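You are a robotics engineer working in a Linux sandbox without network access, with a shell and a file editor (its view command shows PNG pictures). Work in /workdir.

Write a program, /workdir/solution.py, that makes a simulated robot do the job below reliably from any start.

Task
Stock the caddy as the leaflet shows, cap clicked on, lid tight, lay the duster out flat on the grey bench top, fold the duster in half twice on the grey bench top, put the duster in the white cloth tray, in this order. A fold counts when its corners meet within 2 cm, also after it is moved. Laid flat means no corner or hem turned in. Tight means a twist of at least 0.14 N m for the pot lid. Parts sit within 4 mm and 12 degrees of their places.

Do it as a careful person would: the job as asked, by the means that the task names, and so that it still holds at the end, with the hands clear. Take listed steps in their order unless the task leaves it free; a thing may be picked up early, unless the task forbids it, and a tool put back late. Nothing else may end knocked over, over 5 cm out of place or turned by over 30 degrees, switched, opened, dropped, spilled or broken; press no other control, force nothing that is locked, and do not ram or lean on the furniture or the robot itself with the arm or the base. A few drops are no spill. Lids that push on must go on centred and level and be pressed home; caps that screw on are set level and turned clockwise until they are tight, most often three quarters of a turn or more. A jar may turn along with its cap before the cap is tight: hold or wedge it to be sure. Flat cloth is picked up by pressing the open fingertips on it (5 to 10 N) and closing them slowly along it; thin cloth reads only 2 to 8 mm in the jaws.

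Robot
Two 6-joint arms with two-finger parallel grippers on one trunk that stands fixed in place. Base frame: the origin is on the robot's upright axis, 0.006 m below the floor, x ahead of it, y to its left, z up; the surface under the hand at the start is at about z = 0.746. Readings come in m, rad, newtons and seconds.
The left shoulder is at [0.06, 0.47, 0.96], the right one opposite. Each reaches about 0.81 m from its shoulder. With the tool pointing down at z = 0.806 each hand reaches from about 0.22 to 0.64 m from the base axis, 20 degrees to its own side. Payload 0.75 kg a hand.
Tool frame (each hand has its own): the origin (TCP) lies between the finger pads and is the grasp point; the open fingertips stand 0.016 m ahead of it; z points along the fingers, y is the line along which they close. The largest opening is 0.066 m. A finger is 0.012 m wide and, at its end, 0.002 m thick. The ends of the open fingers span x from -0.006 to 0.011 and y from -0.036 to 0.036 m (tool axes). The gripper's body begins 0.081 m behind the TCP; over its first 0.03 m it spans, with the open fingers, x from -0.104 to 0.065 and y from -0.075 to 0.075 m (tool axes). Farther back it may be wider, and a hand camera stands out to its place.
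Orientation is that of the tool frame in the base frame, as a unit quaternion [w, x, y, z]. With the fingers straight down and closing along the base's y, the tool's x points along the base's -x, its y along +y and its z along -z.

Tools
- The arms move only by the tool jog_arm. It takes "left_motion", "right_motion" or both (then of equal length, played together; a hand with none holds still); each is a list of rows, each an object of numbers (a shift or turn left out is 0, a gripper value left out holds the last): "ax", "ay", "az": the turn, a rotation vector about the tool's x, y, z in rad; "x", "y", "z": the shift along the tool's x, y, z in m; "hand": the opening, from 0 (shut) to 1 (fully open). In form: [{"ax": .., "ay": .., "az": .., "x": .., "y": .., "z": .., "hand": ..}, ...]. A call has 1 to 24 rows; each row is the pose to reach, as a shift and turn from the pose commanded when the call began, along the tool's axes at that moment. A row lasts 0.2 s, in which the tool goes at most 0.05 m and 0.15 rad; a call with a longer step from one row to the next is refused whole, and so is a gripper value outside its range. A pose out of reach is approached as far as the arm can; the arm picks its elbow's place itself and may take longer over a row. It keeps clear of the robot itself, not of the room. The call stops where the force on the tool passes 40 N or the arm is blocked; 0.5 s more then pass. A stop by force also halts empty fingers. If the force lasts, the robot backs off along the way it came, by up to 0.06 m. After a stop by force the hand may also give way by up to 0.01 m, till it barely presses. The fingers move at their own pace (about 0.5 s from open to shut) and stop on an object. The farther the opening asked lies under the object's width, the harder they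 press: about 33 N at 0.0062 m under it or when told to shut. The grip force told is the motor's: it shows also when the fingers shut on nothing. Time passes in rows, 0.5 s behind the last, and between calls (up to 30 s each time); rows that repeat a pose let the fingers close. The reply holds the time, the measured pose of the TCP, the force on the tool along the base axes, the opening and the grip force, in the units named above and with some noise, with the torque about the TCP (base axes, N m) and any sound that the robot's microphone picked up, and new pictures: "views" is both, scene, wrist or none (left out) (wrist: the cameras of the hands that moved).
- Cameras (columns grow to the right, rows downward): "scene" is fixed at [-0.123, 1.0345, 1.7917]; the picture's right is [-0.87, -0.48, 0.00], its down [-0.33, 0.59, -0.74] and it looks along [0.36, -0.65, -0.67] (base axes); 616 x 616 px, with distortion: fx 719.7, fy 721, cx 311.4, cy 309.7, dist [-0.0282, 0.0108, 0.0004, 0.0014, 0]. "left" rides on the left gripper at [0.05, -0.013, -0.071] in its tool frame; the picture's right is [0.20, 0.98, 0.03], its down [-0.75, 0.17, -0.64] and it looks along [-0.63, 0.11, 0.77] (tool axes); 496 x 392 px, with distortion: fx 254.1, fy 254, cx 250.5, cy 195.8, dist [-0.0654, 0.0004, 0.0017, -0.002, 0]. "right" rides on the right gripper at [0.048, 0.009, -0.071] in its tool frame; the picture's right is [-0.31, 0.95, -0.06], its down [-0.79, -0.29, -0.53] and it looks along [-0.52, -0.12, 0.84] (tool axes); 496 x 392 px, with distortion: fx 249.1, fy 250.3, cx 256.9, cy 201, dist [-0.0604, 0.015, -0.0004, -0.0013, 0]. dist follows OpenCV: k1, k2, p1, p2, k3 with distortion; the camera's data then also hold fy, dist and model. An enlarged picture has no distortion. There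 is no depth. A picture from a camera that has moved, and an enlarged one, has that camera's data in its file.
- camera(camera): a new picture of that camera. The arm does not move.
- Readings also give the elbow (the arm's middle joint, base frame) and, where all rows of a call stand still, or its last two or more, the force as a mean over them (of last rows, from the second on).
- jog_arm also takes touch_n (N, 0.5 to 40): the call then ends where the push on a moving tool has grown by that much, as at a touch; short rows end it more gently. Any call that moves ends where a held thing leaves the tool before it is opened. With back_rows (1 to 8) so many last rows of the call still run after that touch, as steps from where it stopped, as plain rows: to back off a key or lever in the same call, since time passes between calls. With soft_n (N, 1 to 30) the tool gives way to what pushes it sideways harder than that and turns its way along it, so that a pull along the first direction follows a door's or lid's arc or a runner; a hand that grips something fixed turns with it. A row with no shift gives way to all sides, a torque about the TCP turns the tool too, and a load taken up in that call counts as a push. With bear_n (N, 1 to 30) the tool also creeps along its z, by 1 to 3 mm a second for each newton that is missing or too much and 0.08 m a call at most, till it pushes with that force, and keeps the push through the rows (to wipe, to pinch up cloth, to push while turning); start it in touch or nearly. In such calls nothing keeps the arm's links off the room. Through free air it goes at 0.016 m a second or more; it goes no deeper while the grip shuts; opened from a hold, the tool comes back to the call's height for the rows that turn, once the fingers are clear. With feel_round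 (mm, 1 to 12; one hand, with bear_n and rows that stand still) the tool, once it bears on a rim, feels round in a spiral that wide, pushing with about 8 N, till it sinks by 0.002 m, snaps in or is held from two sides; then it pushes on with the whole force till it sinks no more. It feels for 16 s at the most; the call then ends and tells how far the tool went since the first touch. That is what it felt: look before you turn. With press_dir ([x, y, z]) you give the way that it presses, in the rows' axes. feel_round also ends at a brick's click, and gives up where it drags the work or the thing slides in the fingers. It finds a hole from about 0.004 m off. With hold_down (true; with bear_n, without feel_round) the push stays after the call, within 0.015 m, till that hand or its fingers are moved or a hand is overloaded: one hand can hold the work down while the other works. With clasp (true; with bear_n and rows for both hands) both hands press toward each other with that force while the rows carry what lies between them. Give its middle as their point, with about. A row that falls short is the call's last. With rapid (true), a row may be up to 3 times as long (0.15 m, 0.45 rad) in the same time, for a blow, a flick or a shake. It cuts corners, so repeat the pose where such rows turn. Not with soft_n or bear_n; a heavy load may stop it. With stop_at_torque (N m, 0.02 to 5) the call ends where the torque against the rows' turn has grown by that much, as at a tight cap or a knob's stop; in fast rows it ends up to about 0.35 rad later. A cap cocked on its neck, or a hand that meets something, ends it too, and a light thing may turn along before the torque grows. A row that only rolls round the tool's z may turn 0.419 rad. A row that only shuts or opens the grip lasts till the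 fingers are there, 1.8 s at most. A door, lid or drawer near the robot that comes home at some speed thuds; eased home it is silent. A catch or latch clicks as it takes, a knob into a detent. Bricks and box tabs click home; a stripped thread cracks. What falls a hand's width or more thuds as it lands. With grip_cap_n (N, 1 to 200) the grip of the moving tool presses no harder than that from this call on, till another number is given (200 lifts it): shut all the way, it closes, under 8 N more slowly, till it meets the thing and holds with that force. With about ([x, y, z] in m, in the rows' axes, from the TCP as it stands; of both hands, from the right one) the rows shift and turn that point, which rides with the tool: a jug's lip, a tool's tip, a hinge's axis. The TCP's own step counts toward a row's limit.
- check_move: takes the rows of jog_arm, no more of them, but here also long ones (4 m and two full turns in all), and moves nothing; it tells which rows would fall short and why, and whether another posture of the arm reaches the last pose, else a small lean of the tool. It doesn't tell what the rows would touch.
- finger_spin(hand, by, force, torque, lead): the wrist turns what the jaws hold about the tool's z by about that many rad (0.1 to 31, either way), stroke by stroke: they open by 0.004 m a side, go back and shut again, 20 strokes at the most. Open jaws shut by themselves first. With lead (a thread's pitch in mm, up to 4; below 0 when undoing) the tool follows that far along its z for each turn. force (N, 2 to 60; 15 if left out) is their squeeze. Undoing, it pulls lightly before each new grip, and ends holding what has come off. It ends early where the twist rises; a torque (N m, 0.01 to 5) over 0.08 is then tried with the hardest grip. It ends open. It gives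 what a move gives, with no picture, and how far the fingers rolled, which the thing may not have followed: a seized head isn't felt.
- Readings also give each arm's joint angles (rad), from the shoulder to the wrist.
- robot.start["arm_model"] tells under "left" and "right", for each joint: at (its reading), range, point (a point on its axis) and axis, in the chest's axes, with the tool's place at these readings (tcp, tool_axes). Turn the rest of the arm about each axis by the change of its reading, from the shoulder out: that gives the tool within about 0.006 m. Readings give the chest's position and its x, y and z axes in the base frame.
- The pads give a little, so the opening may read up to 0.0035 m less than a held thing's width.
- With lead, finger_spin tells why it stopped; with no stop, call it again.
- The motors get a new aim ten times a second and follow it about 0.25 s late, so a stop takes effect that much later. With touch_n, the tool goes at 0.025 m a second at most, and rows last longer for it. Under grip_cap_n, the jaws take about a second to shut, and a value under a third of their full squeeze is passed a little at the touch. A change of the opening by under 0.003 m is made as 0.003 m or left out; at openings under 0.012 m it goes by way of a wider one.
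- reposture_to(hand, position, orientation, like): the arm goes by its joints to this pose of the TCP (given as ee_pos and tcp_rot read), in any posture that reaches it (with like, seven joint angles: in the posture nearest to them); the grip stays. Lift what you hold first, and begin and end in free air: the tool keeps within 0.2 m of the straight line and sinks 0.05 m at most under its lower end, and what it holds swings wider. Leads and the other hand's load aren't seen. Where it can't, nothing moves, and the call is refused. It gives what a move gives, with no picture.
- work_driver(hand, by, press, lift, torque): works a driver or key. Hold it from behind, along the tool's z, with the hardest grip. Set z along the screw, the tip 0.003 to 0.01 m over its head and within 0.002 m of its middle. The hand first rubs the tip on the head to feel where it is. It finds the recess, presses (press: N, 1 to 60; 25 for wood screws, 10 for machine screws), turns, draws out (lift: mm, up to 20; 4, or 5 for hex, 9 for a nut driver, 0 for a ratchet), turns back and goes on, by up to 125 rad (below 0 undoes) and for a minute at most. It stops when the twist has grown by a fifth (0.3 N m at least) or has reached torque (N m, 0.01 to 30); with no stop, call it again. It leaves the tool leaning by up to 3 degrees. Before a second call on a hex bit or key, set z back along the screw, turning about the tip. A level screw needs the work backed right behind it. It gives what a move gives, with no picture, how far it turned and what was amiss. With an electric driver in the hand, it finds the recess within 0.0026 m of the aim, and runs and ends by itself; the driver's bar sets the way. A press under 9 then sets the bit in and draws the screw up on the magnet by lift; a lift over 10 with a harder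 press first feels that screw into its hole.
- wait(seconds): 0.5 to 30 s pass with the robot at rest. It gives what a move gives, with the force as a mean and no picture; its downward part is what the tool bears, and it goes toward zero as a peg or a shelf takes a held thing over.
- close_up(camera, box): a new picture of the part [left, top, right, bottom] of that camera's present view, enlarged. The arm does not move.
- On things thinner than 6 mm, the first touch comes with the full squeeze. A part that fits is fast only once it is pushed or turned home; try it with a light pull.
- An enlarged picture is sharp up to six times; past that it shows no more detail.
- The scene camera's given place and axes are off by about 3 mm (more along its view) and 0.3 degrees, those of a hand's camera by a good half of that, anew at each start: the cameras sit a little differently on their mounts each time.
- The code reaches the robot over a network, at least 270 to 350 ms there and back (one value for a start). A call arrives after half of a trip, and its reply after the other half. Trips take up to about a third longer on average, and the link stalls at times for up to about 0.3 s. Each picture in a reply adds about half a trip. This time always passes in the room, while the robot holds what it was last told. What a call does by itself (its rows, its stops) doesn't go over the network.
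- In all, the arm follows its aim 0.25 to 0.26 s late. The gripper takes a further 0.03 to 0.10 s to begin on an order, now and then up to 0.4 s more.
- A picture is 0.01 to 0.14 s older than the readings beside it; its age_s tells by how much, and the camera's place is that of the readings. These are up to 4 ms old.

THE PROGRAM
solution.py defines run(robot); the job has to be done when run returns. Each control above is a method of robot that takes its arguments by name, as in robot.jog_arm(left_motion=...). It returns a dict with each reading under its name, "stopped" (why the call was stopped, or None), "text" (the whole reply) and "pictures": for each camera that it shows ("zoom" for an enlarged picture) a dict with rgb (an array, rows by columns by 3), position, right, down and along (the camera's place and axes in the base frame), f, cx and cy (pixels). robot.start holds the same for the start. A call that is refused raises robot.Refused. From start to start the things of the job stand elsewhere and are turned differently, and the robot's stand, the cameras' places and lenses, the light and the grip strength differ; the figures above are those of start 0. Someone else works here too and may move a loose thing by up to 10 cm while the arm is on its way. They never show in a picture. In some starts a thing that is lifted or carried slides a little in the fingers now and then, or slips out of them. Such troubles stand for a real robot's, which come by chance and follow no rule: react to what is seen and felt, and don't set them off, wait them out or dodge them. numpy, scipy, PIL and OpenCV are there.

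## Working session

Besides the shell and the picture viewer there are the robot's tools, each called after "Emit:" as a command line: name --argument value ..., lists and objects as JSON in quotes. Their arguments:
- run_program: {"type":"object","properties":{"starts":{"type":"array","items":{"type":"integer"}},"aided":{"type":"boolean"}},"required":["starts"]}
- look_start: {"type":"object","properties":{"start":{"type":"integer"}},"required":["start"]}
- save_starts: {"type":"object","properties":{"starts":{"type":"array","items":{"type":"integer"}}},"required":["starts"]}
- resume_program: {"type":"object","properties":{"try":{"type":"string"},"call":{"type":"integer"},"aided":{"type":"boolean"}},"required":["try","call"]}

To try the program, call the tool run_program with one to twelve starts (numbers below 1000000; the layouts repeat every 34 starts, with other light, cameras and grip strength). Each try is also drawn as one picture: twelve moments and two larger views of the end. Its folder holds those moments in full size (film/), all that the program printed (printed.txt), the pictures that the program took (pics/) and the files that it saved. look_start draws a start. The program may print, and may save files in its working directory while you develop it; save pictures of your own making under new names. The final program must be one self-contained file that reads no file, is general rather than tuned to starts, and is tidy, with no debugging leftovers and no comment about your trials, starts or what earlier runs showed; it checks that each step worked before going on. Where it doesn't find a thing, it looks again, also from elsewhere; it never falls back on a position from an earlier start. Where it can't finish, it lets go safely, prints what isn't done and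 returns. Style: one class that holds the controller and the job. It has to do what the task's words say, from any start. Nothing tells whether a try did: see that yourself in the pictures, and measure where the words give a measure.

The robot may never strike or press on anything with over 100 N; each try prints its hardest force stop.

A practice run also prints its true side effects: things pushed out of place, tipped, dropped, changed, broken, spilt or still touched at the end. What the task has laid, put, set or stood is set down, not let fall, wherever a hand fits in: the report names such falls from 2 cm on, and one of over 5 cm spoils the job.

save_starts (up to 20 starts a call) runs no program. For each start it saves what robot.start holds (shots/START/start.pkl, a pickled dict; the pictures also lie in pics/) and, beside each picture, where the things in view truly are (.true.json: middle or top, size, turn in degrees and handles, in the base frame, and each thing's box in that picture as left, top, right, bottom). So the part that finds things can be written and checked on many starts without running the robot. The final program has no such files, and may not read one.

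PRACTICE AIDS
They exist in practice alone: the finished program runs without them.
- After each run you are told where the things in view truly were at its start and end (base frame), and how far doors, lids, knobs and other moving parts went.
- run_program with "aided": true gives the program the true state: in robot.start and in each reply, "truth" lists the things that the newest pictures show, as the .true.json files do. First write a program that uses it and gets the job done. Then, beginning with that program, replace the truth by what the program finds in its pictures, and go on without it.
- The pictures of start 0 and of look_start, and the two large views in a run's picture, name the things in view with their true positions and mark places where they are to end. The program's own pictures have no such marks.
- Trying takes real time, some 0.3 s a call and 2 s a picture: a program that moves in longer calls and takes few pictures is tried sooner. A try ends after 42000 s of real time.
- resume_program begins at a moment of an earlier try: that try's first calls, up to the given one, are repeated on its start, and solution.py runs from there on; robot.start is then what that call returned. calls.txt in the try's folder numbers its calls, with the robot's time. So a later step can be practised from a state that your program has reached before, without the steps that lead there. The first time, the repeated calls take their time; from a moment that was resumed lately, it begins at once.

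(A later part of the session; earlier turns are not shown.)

```bash
cd /workdir && cmp solution.py final_153.py && echo same && ls runs | grep '^153' && wc -l solution.py && cat runs/153_start215/printed.txt | tail -30 && ls runs/153_start215 && ls runs/153_start215/pics | wc -l
```

```text
same
153_start212
153_start213
153_start214
153_start215
153_start216
153_start217
153_start218
153_start219
153_start220
153_start221
153_start222
153_start223
3246 solution.py
Stopped: the can is not where it was. Not done: put the can in its place; put the oil in its place; put the pot in its place; put the cap in its place; put the lid in its place; tighten the lid; put the brush in its place; put the rod in its place; put the stone in its place; make room for the duster; lay out and fold the duster; put the duster in the tray; put the caddy back.
calls.txt
film
film.png
pics
printed.txt
solution.py
544
```

View /workdir/runs/153_start215/film.png

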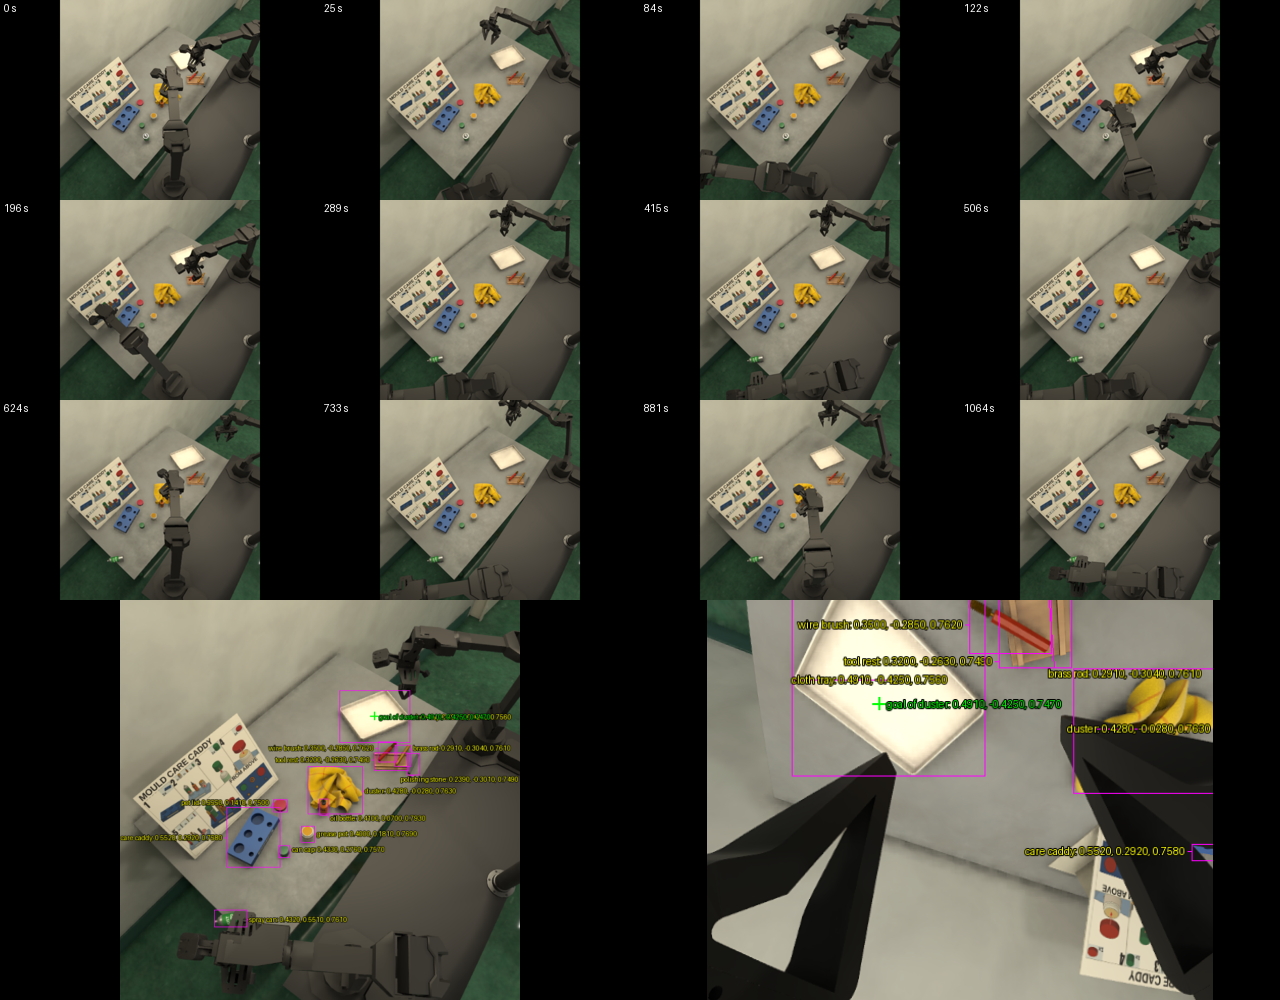

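```bash
cd /workdir && awk '{print}' runs/153_start215/calls.txt | cut -c1-200 | sed -n '70,175p'
```

```text
70 115.7 s jog_arm
71 116.0 s camera
72 118.2 s jog_arm
73 118.5 s camera
74 121.5 s jog_arm
75 121.8 s camera
76 122.3 s close_up
77 125.3 s jog_arm
78 125.6 s close_up
79 127.4 s jog_arm
80 127.7 s close_up
81 129.8 s jog_arm
82 131.3 s jog_arm
83 132.9 s jog_arm
84 135.0 s jog_arm
85 137.4 s jog_arm
86 138.8 s jog_arm
87 139.1 s close_up
88 139.6 s close_up
89 141.5 s jog_arm
90 144.6 s jog_arm
91 146.2 s jog_arm
92 146.6 s close_up
93 147.0 s close_up
94 148.9 s jog_arm
95 150.7 s jog_arm
96 153.8 s jog_arm
97 156.8 s jog_arm
98 159.8 s jog_arm
99 162.9 s jog_arm
100 164.4 s jog_arm
101 165.8 s jog_arm
102 166.1 s close_up
103 166.5 s close_up
104 168.4 s jog_arm
105 169.8 s jog_arm
106 171.7 s jog_arm
107 174.7 s jog_arm
108 177.7 s jog_arm
109 180.7 s jog_arm
110 183.8 s jog_arm
111 185.3 s jog_arm
112 186.7 s jog_arm
113 187.0 s close_up
114 187.4 s close_up
115 189.3 s jog_arm
116 190.7 s jog_arm
117 192.5 s jog_arm
118 195.5 s jog_arm
119 196.9 s jog_arm
120 199.9 s jog_arm
121 201.5 s jog_arm
122 203.3 s jog_arm
123 205.0 s jog_arm
124 206.3 s jog_arm
125 206.7 s close_up
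126 207.1 s close_up
127 209.3 s jog_arm
128 210.7 s jog_arm
129 212.5 s jog_arm
130 215.5 s jog_arm
131 217.1 s jog_arm
132 218.7 s jog_arm
133 220.1 s jog_arm
134 220.4 s close_up
135 220.8 s close_up
136 222.7 s jog_arm
137 224.1 s jog_arm
138 226.1 s jog_arm
139 229.1 s jog_arm
140 232.1 s jog_arm
141 235.2 s jog_arm
142 236.8 s jog_arm
143 238.1 s jog_arm
144 239.6 s jog_arm
145 239.9 s close_up
146 240.3 s close_up
147 242.1 s jog_arm
148 243.5 s jog_arm
149 245.5 s jog_arm
150 247.2 s jog_arm
151 249.0 s jog_arm
152 250.8 s jog_arm
153 252.8 s jog_arm
154 254.4 s jog_arm
155 254.7 s close_up
156 255.1 s close_up
157 256.9 s jog_arm
158 258.3 s jog_arm
159 260.1 s jog_arm
160 261.5 s jog_arm
161 263.1 s jog_arm
162 264.7 s jog_arm
163 265.9 s jog_arm
164 267.9 s jog_arm
165 270.6 s jog_arm
166 270.9 s close_up
167 274.0 s jog_arm
168 274.4 s close_up
169 277.2 s jog_arm
170 277.5 s close_up
171 279.5 s wait
172 280.7 s jog_arm
173 281.7 s jog_arm
174 285.0 s jog_arm
175 285.2 s camera
```

```bash
cd /workdir && ls runs/153_start215/pics | grep png | head -120 | tr '\n' ' '; cat tmp/show.py; wc -l src/*
```

```text
000_left.png 000_right.png 000_scene.png 003_scene.png 004_zoom.png 005_scene.png 006_zoom.png 007_scene.png 008_scene.png 009_zoom.png 010_zoom.png 011_zoom.png 012_zoom.png 013_zoom.png 014_zoom.png 016_zoom.png 019_right.png 020_zoom.png 022_zoom.png 024_right.png 025_zoom.png 027_zoom.png 029_zoom.png 032_zoom.png 034_zoom.png 037_zoom.png 040_zoom.png 044_left.png 045_zoom.png 046_zoom.png 049_left.png 050_zoom.png 051_zoom.png 053_zoom.png 056_zoom.png 058_zoom.png 061_zoom.png 063_zoom.png 066_scene.png 067_zoom.png 068_zoom.png 069_scene.png 071_left.png 074_right.png 077_scene.png 079_left.png 082_right.png 084_left.png 087_left.png 089_right.png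 091_left.png 093_zoom.png 095_zoom.png 097_zoom.png 106_zoom.png 107_zoom.png 112_zoom.png 113_zoom.png 124_zoom.png 125_zoom.png 137_zoom.png 138_zoom.png 151_zoom.png 152_zoom.png 161_zoom.png 162_zoom.png 173_zoom.png 174_zoom.png 184_zoom.png 185_zoom.png 196_zoom.png 199_zoom.png 201_zoom.png 206_scene.png 207_zoom.png 208_zoom.png 210_scene.png 212_left.png 214_left.png 216_left.png 218_left.png 221_left.png 223_right.png 225_right.png 227_left.png 229_right.png 232_right.png 234_left.png 236_right.png 238_right.png 244_scene.png 246_left.png 248_left.png 250_left.png 252_left.png 254_left.png 257_right.png 259_right.png 261_left.png 262_zoom.png 264_right.png 266_right.png 269_left.png 271_right.png 273_right.png 275_left.png 277_left.png 279_right.png 282_right.png 284_left.png 289_scene.png 291_left.png 293_left.png 295_left.png 297_left.png 299_left.png 301_right.png 304_right.png 306_left.png 308_right.png """show.py COLS W item... ; item = RUN:N (view of call N), RUN:fN (fit pictures of call N), or a file"""
from dev.util import *
cols,w=int(sys.argv[1]),int(sys.argv[2]);ims=[];C={}
for a in sys.argv[3:]:
    if ':' not in a: L=[cv2.imread(a)]
    else:
        run,ns=a.split(':');L=[]
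        for n in ns.split(','):
            if n[0]=='f': L+=[cv2.imread(f) for f in sorted(glob.glob(f'runs/{run}/fit_{int(n[1:]):03d}_*'))]
            else:
                V=C.setdefault(run,None) or views(run);C[run]=V;k=max(k for k in V if k<=int(n));L.append(bgr(load(V[k])['image']))
    for im in L:
        s=w/max(im.shape[:2]);im=cv2.resize(im,None,fx=s,fy=s,interpolation=cv2.INTER_AREA);cv2.putText(im,a[-22:],(3,12),0,.4,(255,255,255));ims.append(im)
H=max(i.shape[0] for i in ims);ims=[np.pad(i,((0,H-i.shape[0]),(0,w-i.shape[1]),(0,0))) for i in ims]
while len(ims)%cols: ims.append(ims[0]*0)
cv2.imwrite('tmp/o.png',np.vstack([np.hstack(ims[i:i+cols]) for i in range(0,len(ims),cols)]))
   311 src/10_head.py
   476 src/20_vision.py
   196 src/30_control.py
   109 src/35_plan.py
   253 src/40_look.py
   196 src/50_find.py
   639 src/60_stock.py
  1017 src/70_cloth.py
   130 src/90_job.py
  3327 total
```

```bash
cd /workdir && export PYTHONPATH=$PYTHONPATH:. && P=runs/153_start215/pics && python tmp/show.py 6 260 $P/093_zoom.png $P/095_zoom.png $P/097_zoom.png $P/106_zoom.png $P/107_zoom.png $P/112_zoom.png $P/113_zoom.png $P/124_zoom.png $P/125_zoom.png $P/137_zoom.png $P/138_zoom.png $P/151_zoom.png $P/152_zoom.png $P/161_zoom.png $P/162_zoom.png $P/173_zoom.png $P/174_zoom.png $P/184_zoom.png $P/185_zoom.png $P/196_zoom.png $P/199_zoom.png $P/201_zoom.png $P/206_scene.png
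```

```text
(no output)
```

View /workdir/tmp/o.png

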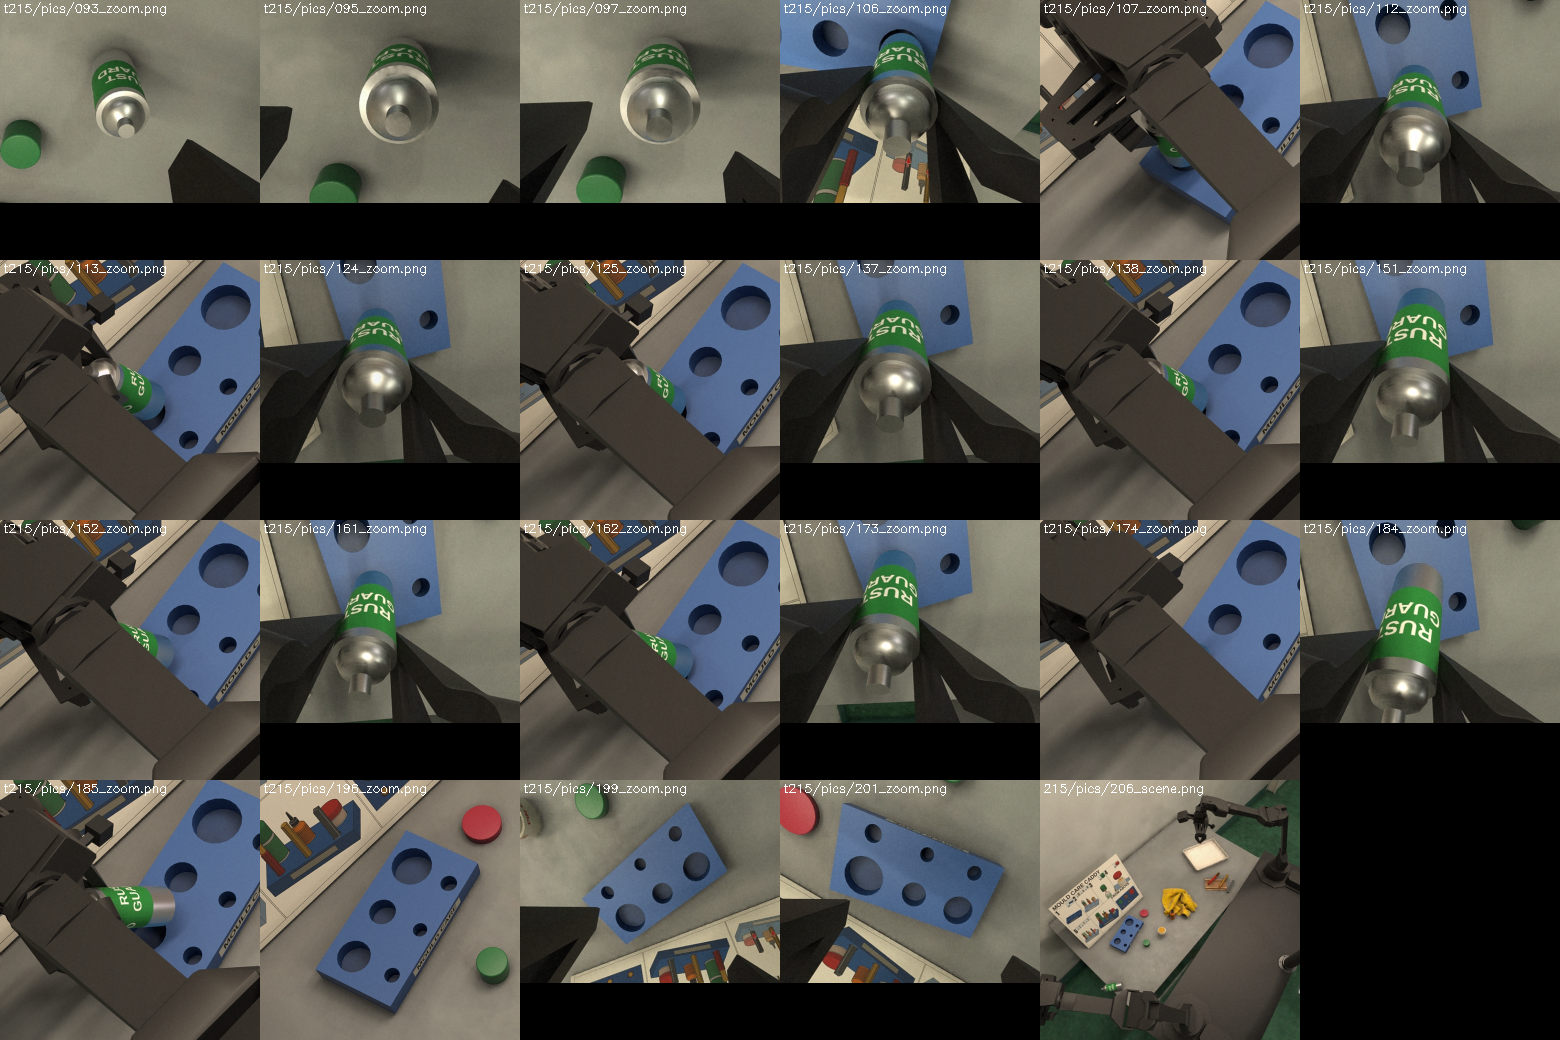

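```bash
cd /workdir && sed -n 1,400p src/60_stock.py
```

```text
    # ------------------------------------------------------------ planning holds

    def ease(self, hand, tool, width, skip, load=None, rises=(0.02, 0.045, 0.075), least=0.0005):
        """How good a pose is that is reached from above: the more, the better; None if it won't do."""
        q = self.posture(hand, tool)
        if joint_room(q) < -0.07 or carry(tool, hand_points(width))[:, 2].min() < self.level - 0.003:
            return None
        way = [q] + [self.posture(hand, shifted(tool, rise * UP)) for rise in rises]
        room = min(map(joint_room, way))
        gap = min(self.clearance(hand, p, width, (*skip, "bench", "duster"), load) for p in way)
        if gap < least or room < -0.07 or np.abs(way[-1] - q).max() > 0.8:
            return None
        return (min(gap, 0.015) * 50 + min(room, 0.2) + 15 * min(room, 0.0) - 0.08 * (abs(q[3]) + abs(q[5]))
                - 2 * max(0.0, 0.95 - q[2]))

    def best_hold(self, hand, load, skip=(), merit=lambda tool: 0.0):
        """The best way to take a thing with a given grip: (ease, tool pose, opening) or None."""
        name, grip = load
        frame, count = self.place[name], BARS[name][0] * 2 if name in BARS else 32
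        outward = bearing(frame[:3, :3].T @ (frame[:3, 3] - SHOULDER[hand])) * (name not in BARS)
        tools = [frame @ pose(about_z(outward + roll), 0) @ inverse(grip) for roll in np.arange(count) * 2 * np.pi / count]
        tools = [tool for tool in tools if abs(tool[2, 1]) < 0.3 and tool[2, 2] < 0]
        if name in BARS:
            tools = [tool for tool in tools
                     if self.clearance(hand, self.posture(hand, tool), 2 * RADIUS[name], ("duster", *BARS)) > 0.002]
        to_duster = self.place.get("duster", frame)[:3, 3] - frame[:3, 3]
        shunned = 0.7 * unit(to_duster) * (length(to_duster) < 0.14)
        for play in (0.016, 0.01, 0.007):
            width = 2 * RADIUS[name] + play
            options = [(ease + merit(tool) - abs(tool[2, 1]) - abs(tool[:3, 1] @ shunned) + 40 * play, tool, width) for tool in tools
                       for ease in [self.ease(hand, tool, width, (name, *skip))] if ease is not None]
            if options:
                return max(options, key=lambda option: option[0])
        return None

    def best_placing(self, hand, load, goal, skip=()):
        """The best tool pose that gives a held thing a pose, turned about the upright at will."""
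        name, grip = load
        options = []
        for yaw in np.arange(32) * np.pi / 16:
            tool = hinge(about_z(yaw), carry(goal, HEIGHT[name] / 2 * UP)) @ goal @ inverse(grip)
            ease = self.ease(hand, tool, 2 * RADIUS[name] + 0.008, skip, load)
            if ease is not None:
                options.append((ease + 0.2 * (name == "stone" and abs(np.sin(2 * yaw)) < 0.1), tool))
        return max(options, key=lambda option: option[0], default=None)

    def best_carry(self, hand, name, goal, skip, grips):
        """Of some (cost, grip), the one that best suits a thing's place and its goal: (ease, grip) or None."""
        random, options = np.random.default_rng(self.mishaps), []
        for cost, grip in grips:
            hold = self.best_hold(hand, (name, grip))
            placing = hold and (goal is None and (0.0,) or self.best_placing(hand, (name, grip), goal, skip))
            if placing:
                options.append((hold[0] + placing[0] - cost + 0.07 * self.mishaps * random.normal(), grip))
        return max(options, key=lambda option: option[0], default=None)

    def seat(self, name, height=None):
        """A part's pose in the caddy, or at another height over it."""
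        hole, home = SEATS[name][:2]
        return self.place["caddy"] @ pose(np.eye(3), [*HOLES[hole][:2], home if height is None else height])

    def waysides(self, name, near, mover):
        """Poses on the bench with room for a thing, in reach of the hands that need it, the best first."""
        spots = self.work_area(0.02)
        room = np.min([distance_to(other, frame, spots + 0.008 * UP)
                       for other, frame in self.place.items() if other != name], 0) - 0.035 * (name in BARS)
        reach = np.array([length(flat(spots - SHOULDER[hand])) for hand in (HANDS if name in BARS else (mover, self.stocker))])
        cost = 0.5 * length(flat(spots - near)) - 4 * np.minimum(room, 0.08) + np.abs(reach - 0.5).sum(0)
        good = (room > 0.04) & (reach.min(0) > 0.3) & (reach.max(0) < 0.68) & (self.bench_margin(spots) > 0.05)
        spots = spots[good][np.argsort(cost[good])][:60:6]
        if name not in BARS:
            return [pose(np.eye(3), spot) for spot in spots]
        return [pose(about_y(way * tilt), spot + [-way * HEIGHT[name] / 2, 0, RADIUS[name] + 0.002])
                for tilt in (np.pi / 2, 1.25, 0.95) for spot in spots for way in (-1, 1)]

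    # ------------------------------------------------------------ picking and placing

    def load_pose(self, hand):
        return self.tool(hand) @ self.held[hand][1]

    def holds(self, hand, name):
        return -0.007 < self.width(hand) - 2 * RADIUS[name] < 0.005 and self.now[hand + "_grasp_force"] > 8

    def sight(self, hand, name):
        """Correct a thing's place by a close look from the hand; gives how far it was off."""
        guess, middle = self.place[name], HEIGHT[name] / 2 * UP
        if name in BARS:
            view = self.look(hand, self.extent(name, margin=0.03))
            score, frame = polish([view], outline_of(name), guess, [0.015, 0.04, 0.05, 0.003, 0.001, 0.003], middle)
            self.track_rest([view])
            self.note('sight', name, score, self.miss(name, frame)); self.draw(view, [outline_of(name), outline_of('rest')], [frame, self.place['rest']], name)  #D
        else:
            score, frame = self.confirm(name, hand, guess, 0.012)
        if score < (0.4 if name == "stone" else 0.25):
            self.lost[name] = self.place.pop(name)[:3, 3]
            raise RuntimeError(f"the {name} is not where it was")
        self.place[name] = frame
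        return length(carry(frame, middle) - carry(guess, middle))

    def close_on(self, hand, name, frame):
        """Shut the jaws on a thing that has this pose, which they centre between them."""
        self.play({hand: [self.aim[hand]] * 3}, {hand: np.array([2 * RADIUS[name] + 0.002, 2 * RADIUS[name] - 0.003, 0.0])})
        self.note('closed', hand, name, self.width(hand))  #D
        if not self.holds(hand, name):
            raise RuntimeError(f"the jaws missed the {name}")
        grip = inverse(self.tool(hand)) @ frame
        pinched = carry(grip, carry(inverse(grip), PADS) * UP)
        self.held[hand] = (name, shifted(hinge(swing(grip[:3, 2], grip[:3, 2] * [1, 0, 1]), pinched) @ grip,
                                         -pinched * EY))

    def sees(self, hand, tool, name):
        """Whether a hand at this pose has a thing's foot in its camera's picture."""
        pixel = self.wide_pixels(hand, self.place[name][None, :3, 3], tool @ self.mount[hand])[0]
        return name in BARS or (pixel > 25).all() and (pixel + 25 < self.wide[hand]["rgb"].shape[1::-1]).all()

    def pick(self, hand, name, grip):
        tool = self.best_hold(hand, (name, grip))[1]
        rise = self.extent(name)[:, 2].max() - carry(tool, TIPS)[2] + 0.025
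        lookouts = [shifted(tool, (rise + more) * UP - back * flat(tool[:3, 2]))
                    for more in (0.01, 0.05, 0.1) for back in (0.0, 0.04, 0.08, 0.12, 0.18)]
        lookout = next((lookout for lookout in lookouts if self.sees(hand, lookout, name)
                        and self.clearance(hand, self.posture(hand, lookout), skip=("duster",)) > 0.003), None)
        if lookout is not None:
            self.travel(hand, self.posture(hand, lookout), OPENING)
        if lookout is not None or self.hover(hand, self.extent(name).mean(0), 0.22):
            self.sight(hand, name)
        for grip in [shifted(grip, back * UP) for back in (0.0, 0.001, 0.002)]:
            hold = self.best_hold(hand, (name, grip))
            if hold:
                break
        else:
            raise RuntimeError(f"the {name} can't be taken this way")
        _, tool, width = hold
        if lookout is None or np.abs(self.posture(hand, tool) - self.q[hand]).max() > 0.8:
            self.travel(hand, self.posture(hand, shifted(tool, rise * UP)))
        self.slide(hand, shifted(tool, (rise - 0.012) * UP), width=width)
        if name not in BARS and self.sees(hand, self.tool(hand), name) and self.sight(hand, name) > 0.004:
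            raise RuntimeError(f"the {name} has moved")
        self.approach(hand, tool, (0.007,))
        self.slide(hand, tool, touching=True)
        short = (tool - self.tool(hand))[:3, 3] @ flat(tool[:3, 2])
        if short > 0.001:
            self.slide(hand, shifted(tool, short * flat(tool[:3, 2])), touching=True)
        self.note('pick', name, (self.tool(hand) - tool)[:3, 3] * 1000, 'lean', np.arccos(-tool[2, 2]), 'play', width - 2 * RADIUS[name], 'room', joint_room(self.q[hand]))  #D
        self.lost[name] = self.extent(name).mean(0)
        del self.place[name]
        if self.tool(hand)[2, 3] > tool[2, 3] + 0.005:
            raise RuntimeError(f"the fingers don't get round the {name}")
        self.close_on(hand, name, tool @ grip)
        self.slide(hand, shifted(tool, 0.045 * UP), 0.012)

    def put_aside(self, hand):
        """Set the load down on the bench where it can be taken better, and draw the hand back."""
        name = self.held[hand][0]
        placings = (self.best_placing(hand, self.held[hand], goal)
                    for goal in self.waysides(name, self.load_pose(hand)[:3, 3], hand))
        _, tool = next(filter(None, placings), (0, None))
        if tool is None:
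            raise RuntimeError(f"there is no room to set the {name} down")
        self.travel(hand, self.posture(hand, shifted(tool, 0.045 * UP)))
        self.approach(hand, tool, (0.008,))
        self.slide(hand, shifted(tool, -0.003 * UP), 0.005, touching=True)
        self.place[name] = self.load_pose(hand)
        if name not in BARS:
            self.place[name] = pose(np.eye(3), flat(self.place[name][:3, 3]) + self.level * UP)
        self.let_go(hand)
        if name in BARS:
            self.lost[name] = self.extent(name, self.place.pop(name)).mean(0)

    def let_go(self, hand):
        name = self.held[hand][0]
        rise = self.extent(name, self.load_pose(hand))[:, 2].max() - carry(self.tool(hand), TIPS)[2] + 0.035
        self.set_jaws(hand, 2 * RADIUS[name] + 0.009)
        self.held[hand] = None
        self.slide(hand, shifted(self.tool(hand), rise * UP))

    def meeting(self, giver, grip):
        """Tool poses of giver and taker at which a bar passes into the taker's grip."""
        taker, (name, given) = OTHER[giver], self.held[giver]
        random, options = np.random.default_rng(0), []
        for _ in range(700):
            spot = np.array([random.uniform(0.34, 0.44), random.uniform(-0.1, 0.1), self.level + random.uniform(0.07, 0.22)])
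            rotation = (about_z(SENSE[giver] * np.pi / 2 + random.uniform(-0.7, 0.7)) @ about_y(random.uniform(0.6, 1.1))
                        @ about_z(random.uniform(-0.6, 0.6)))
            frame = pose(rotation, spot - 0.06 * rotation[:, 2])
            sides = BARS[name][0]
            tools = {giver: min((frame @ pose(about_z(flip), 0) @ inverse(given) for flip in (0, np.pi)), key=lambda tool: tool[2, 2]),
                     taker: frame @ pose(about_z(random.integers(sides) * 2 * np.pi / sides), 0) @ inverse(grip)}
            postures = {hand: self.posture(hand, tools[hand]) for hand in HANDS}
            room = min(*map(joint_room, postures.values()), joint_room(self.posture(taker, shifted(tools[taker], 0.06 * frame[:3, 2]))))
            if room > 0.1:
                first, second = (carry(tool, hand_points(0.03)[hand_points(0.03)[:, 2] < -0.03]) for tool in tools.values())
                gap = min(length(first[:, None] - second).min(), *(self.clearance(hand, postures[hand]) for hand in HANDS))
                options.append((min(room, 0.4) + 30 * min(gap, 0.04) + 60 * min(gap, 0.025) - 2 * spot[2]
                                - 0.05 * sum(abs(q[3]) + abs(q[5]) for q in postures.values()), tools))
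        if not options:
            raise RuntimeError("the hands can't meet")
        return max(options, key=lambda option: option[0])[1]

    def hand_over(self, giver):
        """Pass a bar that one hand holds across to the other, which takes it by its upper end."""
        taker, name = OTHER[giver], self.held[giver][0]
        grips = [grip_of(GRIP_AT[name], lean) for lean in LEANS]
        placings = [self.best_placing(taker, (name, grip), self.seat(name), ("caddy",)) for grip in grips]
        grip = grips[np.argmax([placing[0] - 0.1 * rank if placing else -9 for rank, placing in enumerate(placings)])]
        tools = self.meeting(giver, grip)
        relation = inverse(tools[giver] @ self.held[giver][1]) @ tools[taker]
        self.travel(giver, self.posture(giver, tools[giver]))
        frame = self.load_pose(giver)
        start = shifted(frame @ relation, 0.06 * frame[:3, 2])
        self.follow({taker: self.route(taker, self.posture(taker, shifted(start, 0.04 * flat(frame[:3, 2]))))
                     + self.straight_path(taker, shifted(start, 0.04 * flat(frame[:3, 2])), start)}, {taker: 0.04})
        views = [self.look(hand, self.extent(name, frame, 0.01)) for hand in HANDS]
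        score, seen = self.fit_load(views, name, frame, carry(inverse(self.held[giver][1]), PADS) * UP)
        self.note('meet', score, (inverse(frame) @ seen)[:3, 3] * 1000, np.degrees(turn_vector((inverse(frame) @ seen)[:3, :3])), self.miss(name, seen))  #D
        for view in views: self.draw(view, outline_of(name), seen, 'meet_' + name)  #D
        if score > 0.2:
            self.held[giver] = (name, inverse(self.tool(giver)) @ seen)
            if seen[:3, 2] @ frame[:3, 2] < np.cos(0.15):
                return self.slide(taker, shifted(start, 0.06 * flat(frame[:3, 2])))
        tool = self.load_pose(giver) @ relation
        self.approach(taker, tool, (0.045, 0.012, 0.0), -frame[:3, 2])
        self.close_on(taker, name, tool @ grip)
        self.held[giver] = None
        self.set_jaws(giver, 0.034)
        self.slide(giver, self.tool(giver) @ pose(np.eye(3), -0.05 * UP))
        spine = self.arm_spine(taker, self.q[taker])[:, :3]
        self.follow({giver: self.route(giver, self.resting_posture(giver, self.caddy_corners(), spine))})

    def see_through(self, view, frames):
        """How much is to be doubted that a bar has some poses, for the caddy would show through it."""
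        axis = frames[..., None, :3, 3] + np.arange(0.002, 0.072, 0.003)[:, None] * frames[..., None, :3, 2]
        blue = 1 - sample(tint(view, "not blue"), project(view, axis))
        return 0.7 * (blue * in_picture(view, project(view, axis)) * (axis[..., 2] > self.level + CADDY_SIZE[2] + 0.003)).mean(-1)

    def fit_load(self, views, name, guess, pivot):
        """The pose of a held part, which may have slid or swung between the pads: (score, pose).

        A swing that shows a bar end on is doubted, since the fingers' edges fit so small an outline.
        """
        def see_through(frames):
            return (name in BARS) * self.see_through(views[0], frames)

        outline, spread = outline_of(name, True), [0.015, 0.05, 0.05 * (name in BARS), 0.002, 0.0012, 0.003]
        rolls = (0.0, np.pi / 6) if name == "rod" else (0.0,)
        options = [polish(views, outline, guess @ pose(about_z(roll), 0), spread, pivot) for roll in rolls]
        slides = np.array([guess @ shifted(hinge(about_y(pitch), pivot), [x, 0, z]) for pitch, x, z in itertools.product(
            sorted(np.arange(-14, 15) * 0.06, key=abs), np.arange(-3, 4) * 0.003, np.arange(-6, 7) * 0.003)])
        askew = np.min([length(np.cross(unit(slides[:, :3, 3] - view["eye"]), slides[:, :3, 2])) for view in views], 0)
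        doubts = 0.04 + (name in BARS) * (0.15 * ramp(askew, 0.25, 0.15) + 0.06 * length(slides[:, :3, 2] - guess[:3, 2]))
        best = (np.mean([agreement(view, outline, slides, 0.002) for view in views], 0) - doubts - see_through(slides)).argmax()
        score, frame = polish(views, outline, slides[best], spread, pivot)
        options.append((score - doubts[best], frame))
        return max(((score - see_through(frame), frame) for score, frame in options), key=lambda entry: entry[0])

    def stretched(self, hand, spot, slack):
        """The tool pose with the fingertips on a spot, or a little short of it, that strains the arm least; or None."""
        outward = bearing(spot - SHOULDER[hand])
        options = [(min(room, 0.02) - 0.01 * lean - 10 * short, tool)
                   for short in np.arange(0, slack, 0.002) for lean in np.arange(0, 1.01, 0.02)
                   for tips in [spot + 0.002 * np.sin(lean) * UP - short * heading(outward)]
                   for tool in [pose(pointing_down(outward, lean), tips) @ pose(np.eye(3), -TIPS)]
                   for room in [joint_room(self.posture(hand, tool))] if room > -0.065]
        return max(options, key=lambda option: option[0], default=(0, None))[1]

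    def drag(self, name, way):
        """Draw a low thing that can't be taken along the bench, with the fingertips on its top."""
        top = self.extent(name).mean(0) + (RADIUS[name] if name in BARS else HEIGHT[name] / 2) * UP
        hand = self.nearer_hand(top)
        tool, end = (self.stretched(hand, spot, 0.7 * RADIUS[name]) for spot in (top, top + way))
        if name not in (*BARS, "lid") or top[2] > self.level + 0.05 or tool is None or end is None:
            self.lost[name] = self.place.pop(name)[:3, 3] * UP + flat(top)
            raise RuntimeError(f"the {name} is out of reach")
        self.travel(hand, self.posture(hand, shifted(tool, 0.04 * UP)), 0.0)
        self.approach(hand, tool, (0.015,))
        for gap in (0.011, 0.007, 0.003):
            if self.force(hand)[2] < 9:
                self.slide(hand, shifted(tool, gap * UP), touching=True)
        higher = (self.tool(hand) - tool)[2, 3] * (self.force(hand)[2] >= 9) * UP
        self.lost[name] = self.place.pop(name)[:3, 3] * UP + flat(top) + way
        for parts in (np.zeros(3), np.linspace(0, 1, 12)):
            path = [self.posture(hand, shifted(between(tool, end, part), higher)) for part in parts]
            self.play({hand: self.lead(hand, path) + self.strain(hand, path[0], 3.5)})
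            self.note('dragged', name, (self.tool(hand) - tool)[:3, 3] * 1000, self.force(hand), self.q[hand]); self.snap('drag', top)  #D
        self.slide(hand, shifted(end, 0.05 * UP))

    def fetch_bar(self, name):
        """Take a bar by its side, if possible with the hand that passes it on."""
        grips = [(20 * lower + 0.5 * abs(abs(lean) - 1.57) + 90 * ahead, grip_of(LOW_GRIP_AT[name] - lower, lean, ahead))
                 for lower in (0.0, 0.01, 0.02) for lean in (1.57, 1.35, 1.85, 2.15, -1.57, -1.85)
                 for ahead in (-0.004, -0.001, 0.0025)]
        frames = [self.place[name], self.place[name] @ pose(about_y(np.pi), HEIGHT[name] * UP)][:1 if name == "brush" else 2]
        for hand in (OTHER[self.stocker], self.stocker):
            options = []
            for frame in frames:
                self.place[name] = frame
                options += [(*option, frame) for option in [self.best_carry(hand, name, None, (), grips)] if option]
            if options:
                _, grip, self.place[name] = max(options, key=lambda option: option[0])
                self.note('grip', name, carry(inverse(grip), PADS) * 1000, grip[:3, 2])  #D
                return self.pick(hand, name, grip)
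        middle, across = self.extent(name).mean(0), unit(np.cross(self.place[name][:3, 2], UP))
        self.drag(name, 0.03 * max((across, -across), key=lambda way: min(
            self.bench_margin(middle + 0.02 * way) - 0.03,
            *(distance_to(other, frame, middle + 0.02 * way) for other, frame in self.place.items() if other != name))))

    def fetch(self, name):
        """Take a round part into the stocking hand, or else so that it can be put within its reach."""
        grips = [(0.12 * rank, grip_of(GRIP_AT[name], lean)) for rank, lean in enumerate(LEANS)]
        option = self.best_carry(self.stocker, name, self.seat(name), ("caddy", SEATS[name][0]), grips[:-1])
        if option:
            return self.pick(self.stocker, name, option[1])
        grips += [(1.2 + 100 * ahead, grip_of(min(GRIP_AT[name] + 0.007, HEIGHT[name] - 0.5 * ahead), lean, ahead))
                  for ahead in (0.003, 0.006, 0.008, 0.01, 0.012) for lean in (0.85, 0.92, 0.98, 1.01)]
        for hand in (self.stocker, OTHER[self.stocker]):
            possible = [entry for entry in grips if self.best_hold(hand, (name, entry[1]))]
            for goal in self.waysides(name, self.place[name][:3, 3], hand):
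                option = self.best_carry(hand, name, goal, (), possible)
                if option:
                    self.note('far grip', name, carry(inverse(option[1]), TIPS) * 1000)  #D
                    self.pick(hand, name, option[1])
                    return self.put_aside(hand)
        spot = self.place[name][:3, 3]
        hand = self.nearer_hand(spot)
        if self.hover(hand, spot, 0.25):
            self.sight(hand, name)
        self.drag(name, 0.05 * unit(flat(SHOULDER[hand] - spot)))

    # ------------------------------------------------------------ stocking

    def track_caddy(self, view):
        """Correct the caddy's place by a hand's close view, or failing that by the scene camera."""
        for view in itertools.chain([view], map(self.look, ["scene"], [self.caddy_corners(margin=0.04)])):
            for reach, angle in [(0.005, 0.0), (0.014, 0.0), (0.014, -0.15), (0.014, -0.3)]:
                guess = hinge(about_z(angle), self.seat("pot")[:3, 3]) @ self.place["caddy"]
                frame, shares, _ = fit_pose([view], caddy_outline, guess, np.array([0, 0, 5, 1, 1, 0]) * reach,
                                            np.geomspace(reach, 0.001, 6))
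                self.note('track', shares, self.caddy_fits(view, frame, shares[0], 8 * reach), (frame - self.place["caddy"])[:3, 3] * 1000, self.miss("caddy", frame))  #D
                if self.caddy_fits(view, frame, shares[0], 8 * reach):
                    return self.move_caddy(frame)
            self.draw(view, caddy_outline, frame, 'track')  #D
        self.lost["caddy"] = self.place["caddy"][:3, 3]
        raise RuntimeError("the caddy is not where it was")

    def check_load(self, hand):
        """Measure how a part sits in the hand, and where the caddy under it stands; gives whether the part showed well."""
        name = self.held[hand][0]
        points = np.vstack([self.extent(name, self.load_pose(hand), 0.008),
                            carry(self.seat(name, CADDY_SIZE[2]), box_corners((0.06, 0.06, 0)))])
        views = [self.look(hand, points), self.look("scene", points)]
        guess, pivot = self.load_pose(hand), GRIP_AT[name] * UP
        self.track_caddy(views[0])
        spread = np.array([0.015, 0.05, 0.05 * (name in BARS), 0.002, 0.001, 0.003])
        score, frame = self.fit_load(views, name, guess, pivot)
        self.note('load', name, 'polish', score, (frame - guess)[:3, 3] * 1000)  #D
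        frame, found, _ = fit_pose(views, outline_of(name, True), frame, spread / 2, (0.0012, 0.0007), pivot)
        self.note('   fit', found, (frame - guess)[:3, 3] * 1000, np.degrees(turn_vector((inverse(guess) @ frame)[:3, :3])), self.miss(name, frame))  #D
        for view in views: self.draw(view, [outline_of(name), caddy_outline], [frame, self.place["caddy"]], 'held_' + name)  #D
        self.held[hand] = (name, inverse(self.tool(hand)) @ frame)
        return score > 0.27 or name not in BARS

    def upright(self, hand, name):
        """The tool pose near the present one that has the load upright at its seat."""
        frame = self.load_pose(hand)
        return pose(swing(frame[:3, 2], UP) @ frame[:3, :3], self.seat(name)[:3, 3]) @ inverse(self.held[hand][1])

    def foot_height(self, hand):
        return self.load_pose(hand)[2, 3] - self.level

    def enter(self, hand, name, aside):
        """Lower a part past the rim, stirring it if it stands on that; gives whether it went in."""
        _, home, rim, _ = SEATS[name]
        tool = shifted(self.upright(hand, name), aside + (rim - home) * UP)
        for gap in (0.008, 0.0035):
            if gap > 0.005 or self.foot_height(hand) > rim + gap + 0.001:
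                self.approach(hand, tool, (gap,))
        self.note('over', (self.load_pose(hand) - self.seat(name, rim))[:3, 3] * 1000, self.q[hand])  #D
        self.slide(hand, shifted(tool, -0.004 * UP), 0.003, touching=True)
        for radius in (0.0025, 0.0035, 0.0045, 0.006, 0.0):
            self.note('down', (self.load_pose(hand) - self.seat(name, rim))[:3, 3] * 1000, self.force(hand))  #D
            if self.foot_height(hand) < rim - 0.0025:
                return True
            if radius:
                self.stir(hand, radius)
        return False

    def sink(self, hand, name):
        """Lower a part that has entered; gives whether it got home without leaning over."""
        _, home, rim, _ = SEATS[name]
        urge, stalls = 0.0, 0
        while stalls < 4:
            before = self.foot_height(hand)
            goal = max(before - (0.005 if before > rim - 0.006 else 0.009), home - 0.002)
            self.slide(hand, shifted(self.upright(hand, name), (goal - home - urge) * UP), 0.005, touching=True)
            self.note('sink', (self.load_pose(hand) - self.seat(name))[:3, 3] * 1000, self.force(hand))  #D
            height = self.foot_height(hand)
            if length(flat((self.load_pose(hand) - self.seat(name))[:3, 3])) > 0.003 + 0.25 * (rim - height):
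                return False
            if height < home + (0.0035 if name in BARS else 0.002) or name == "cap":
```

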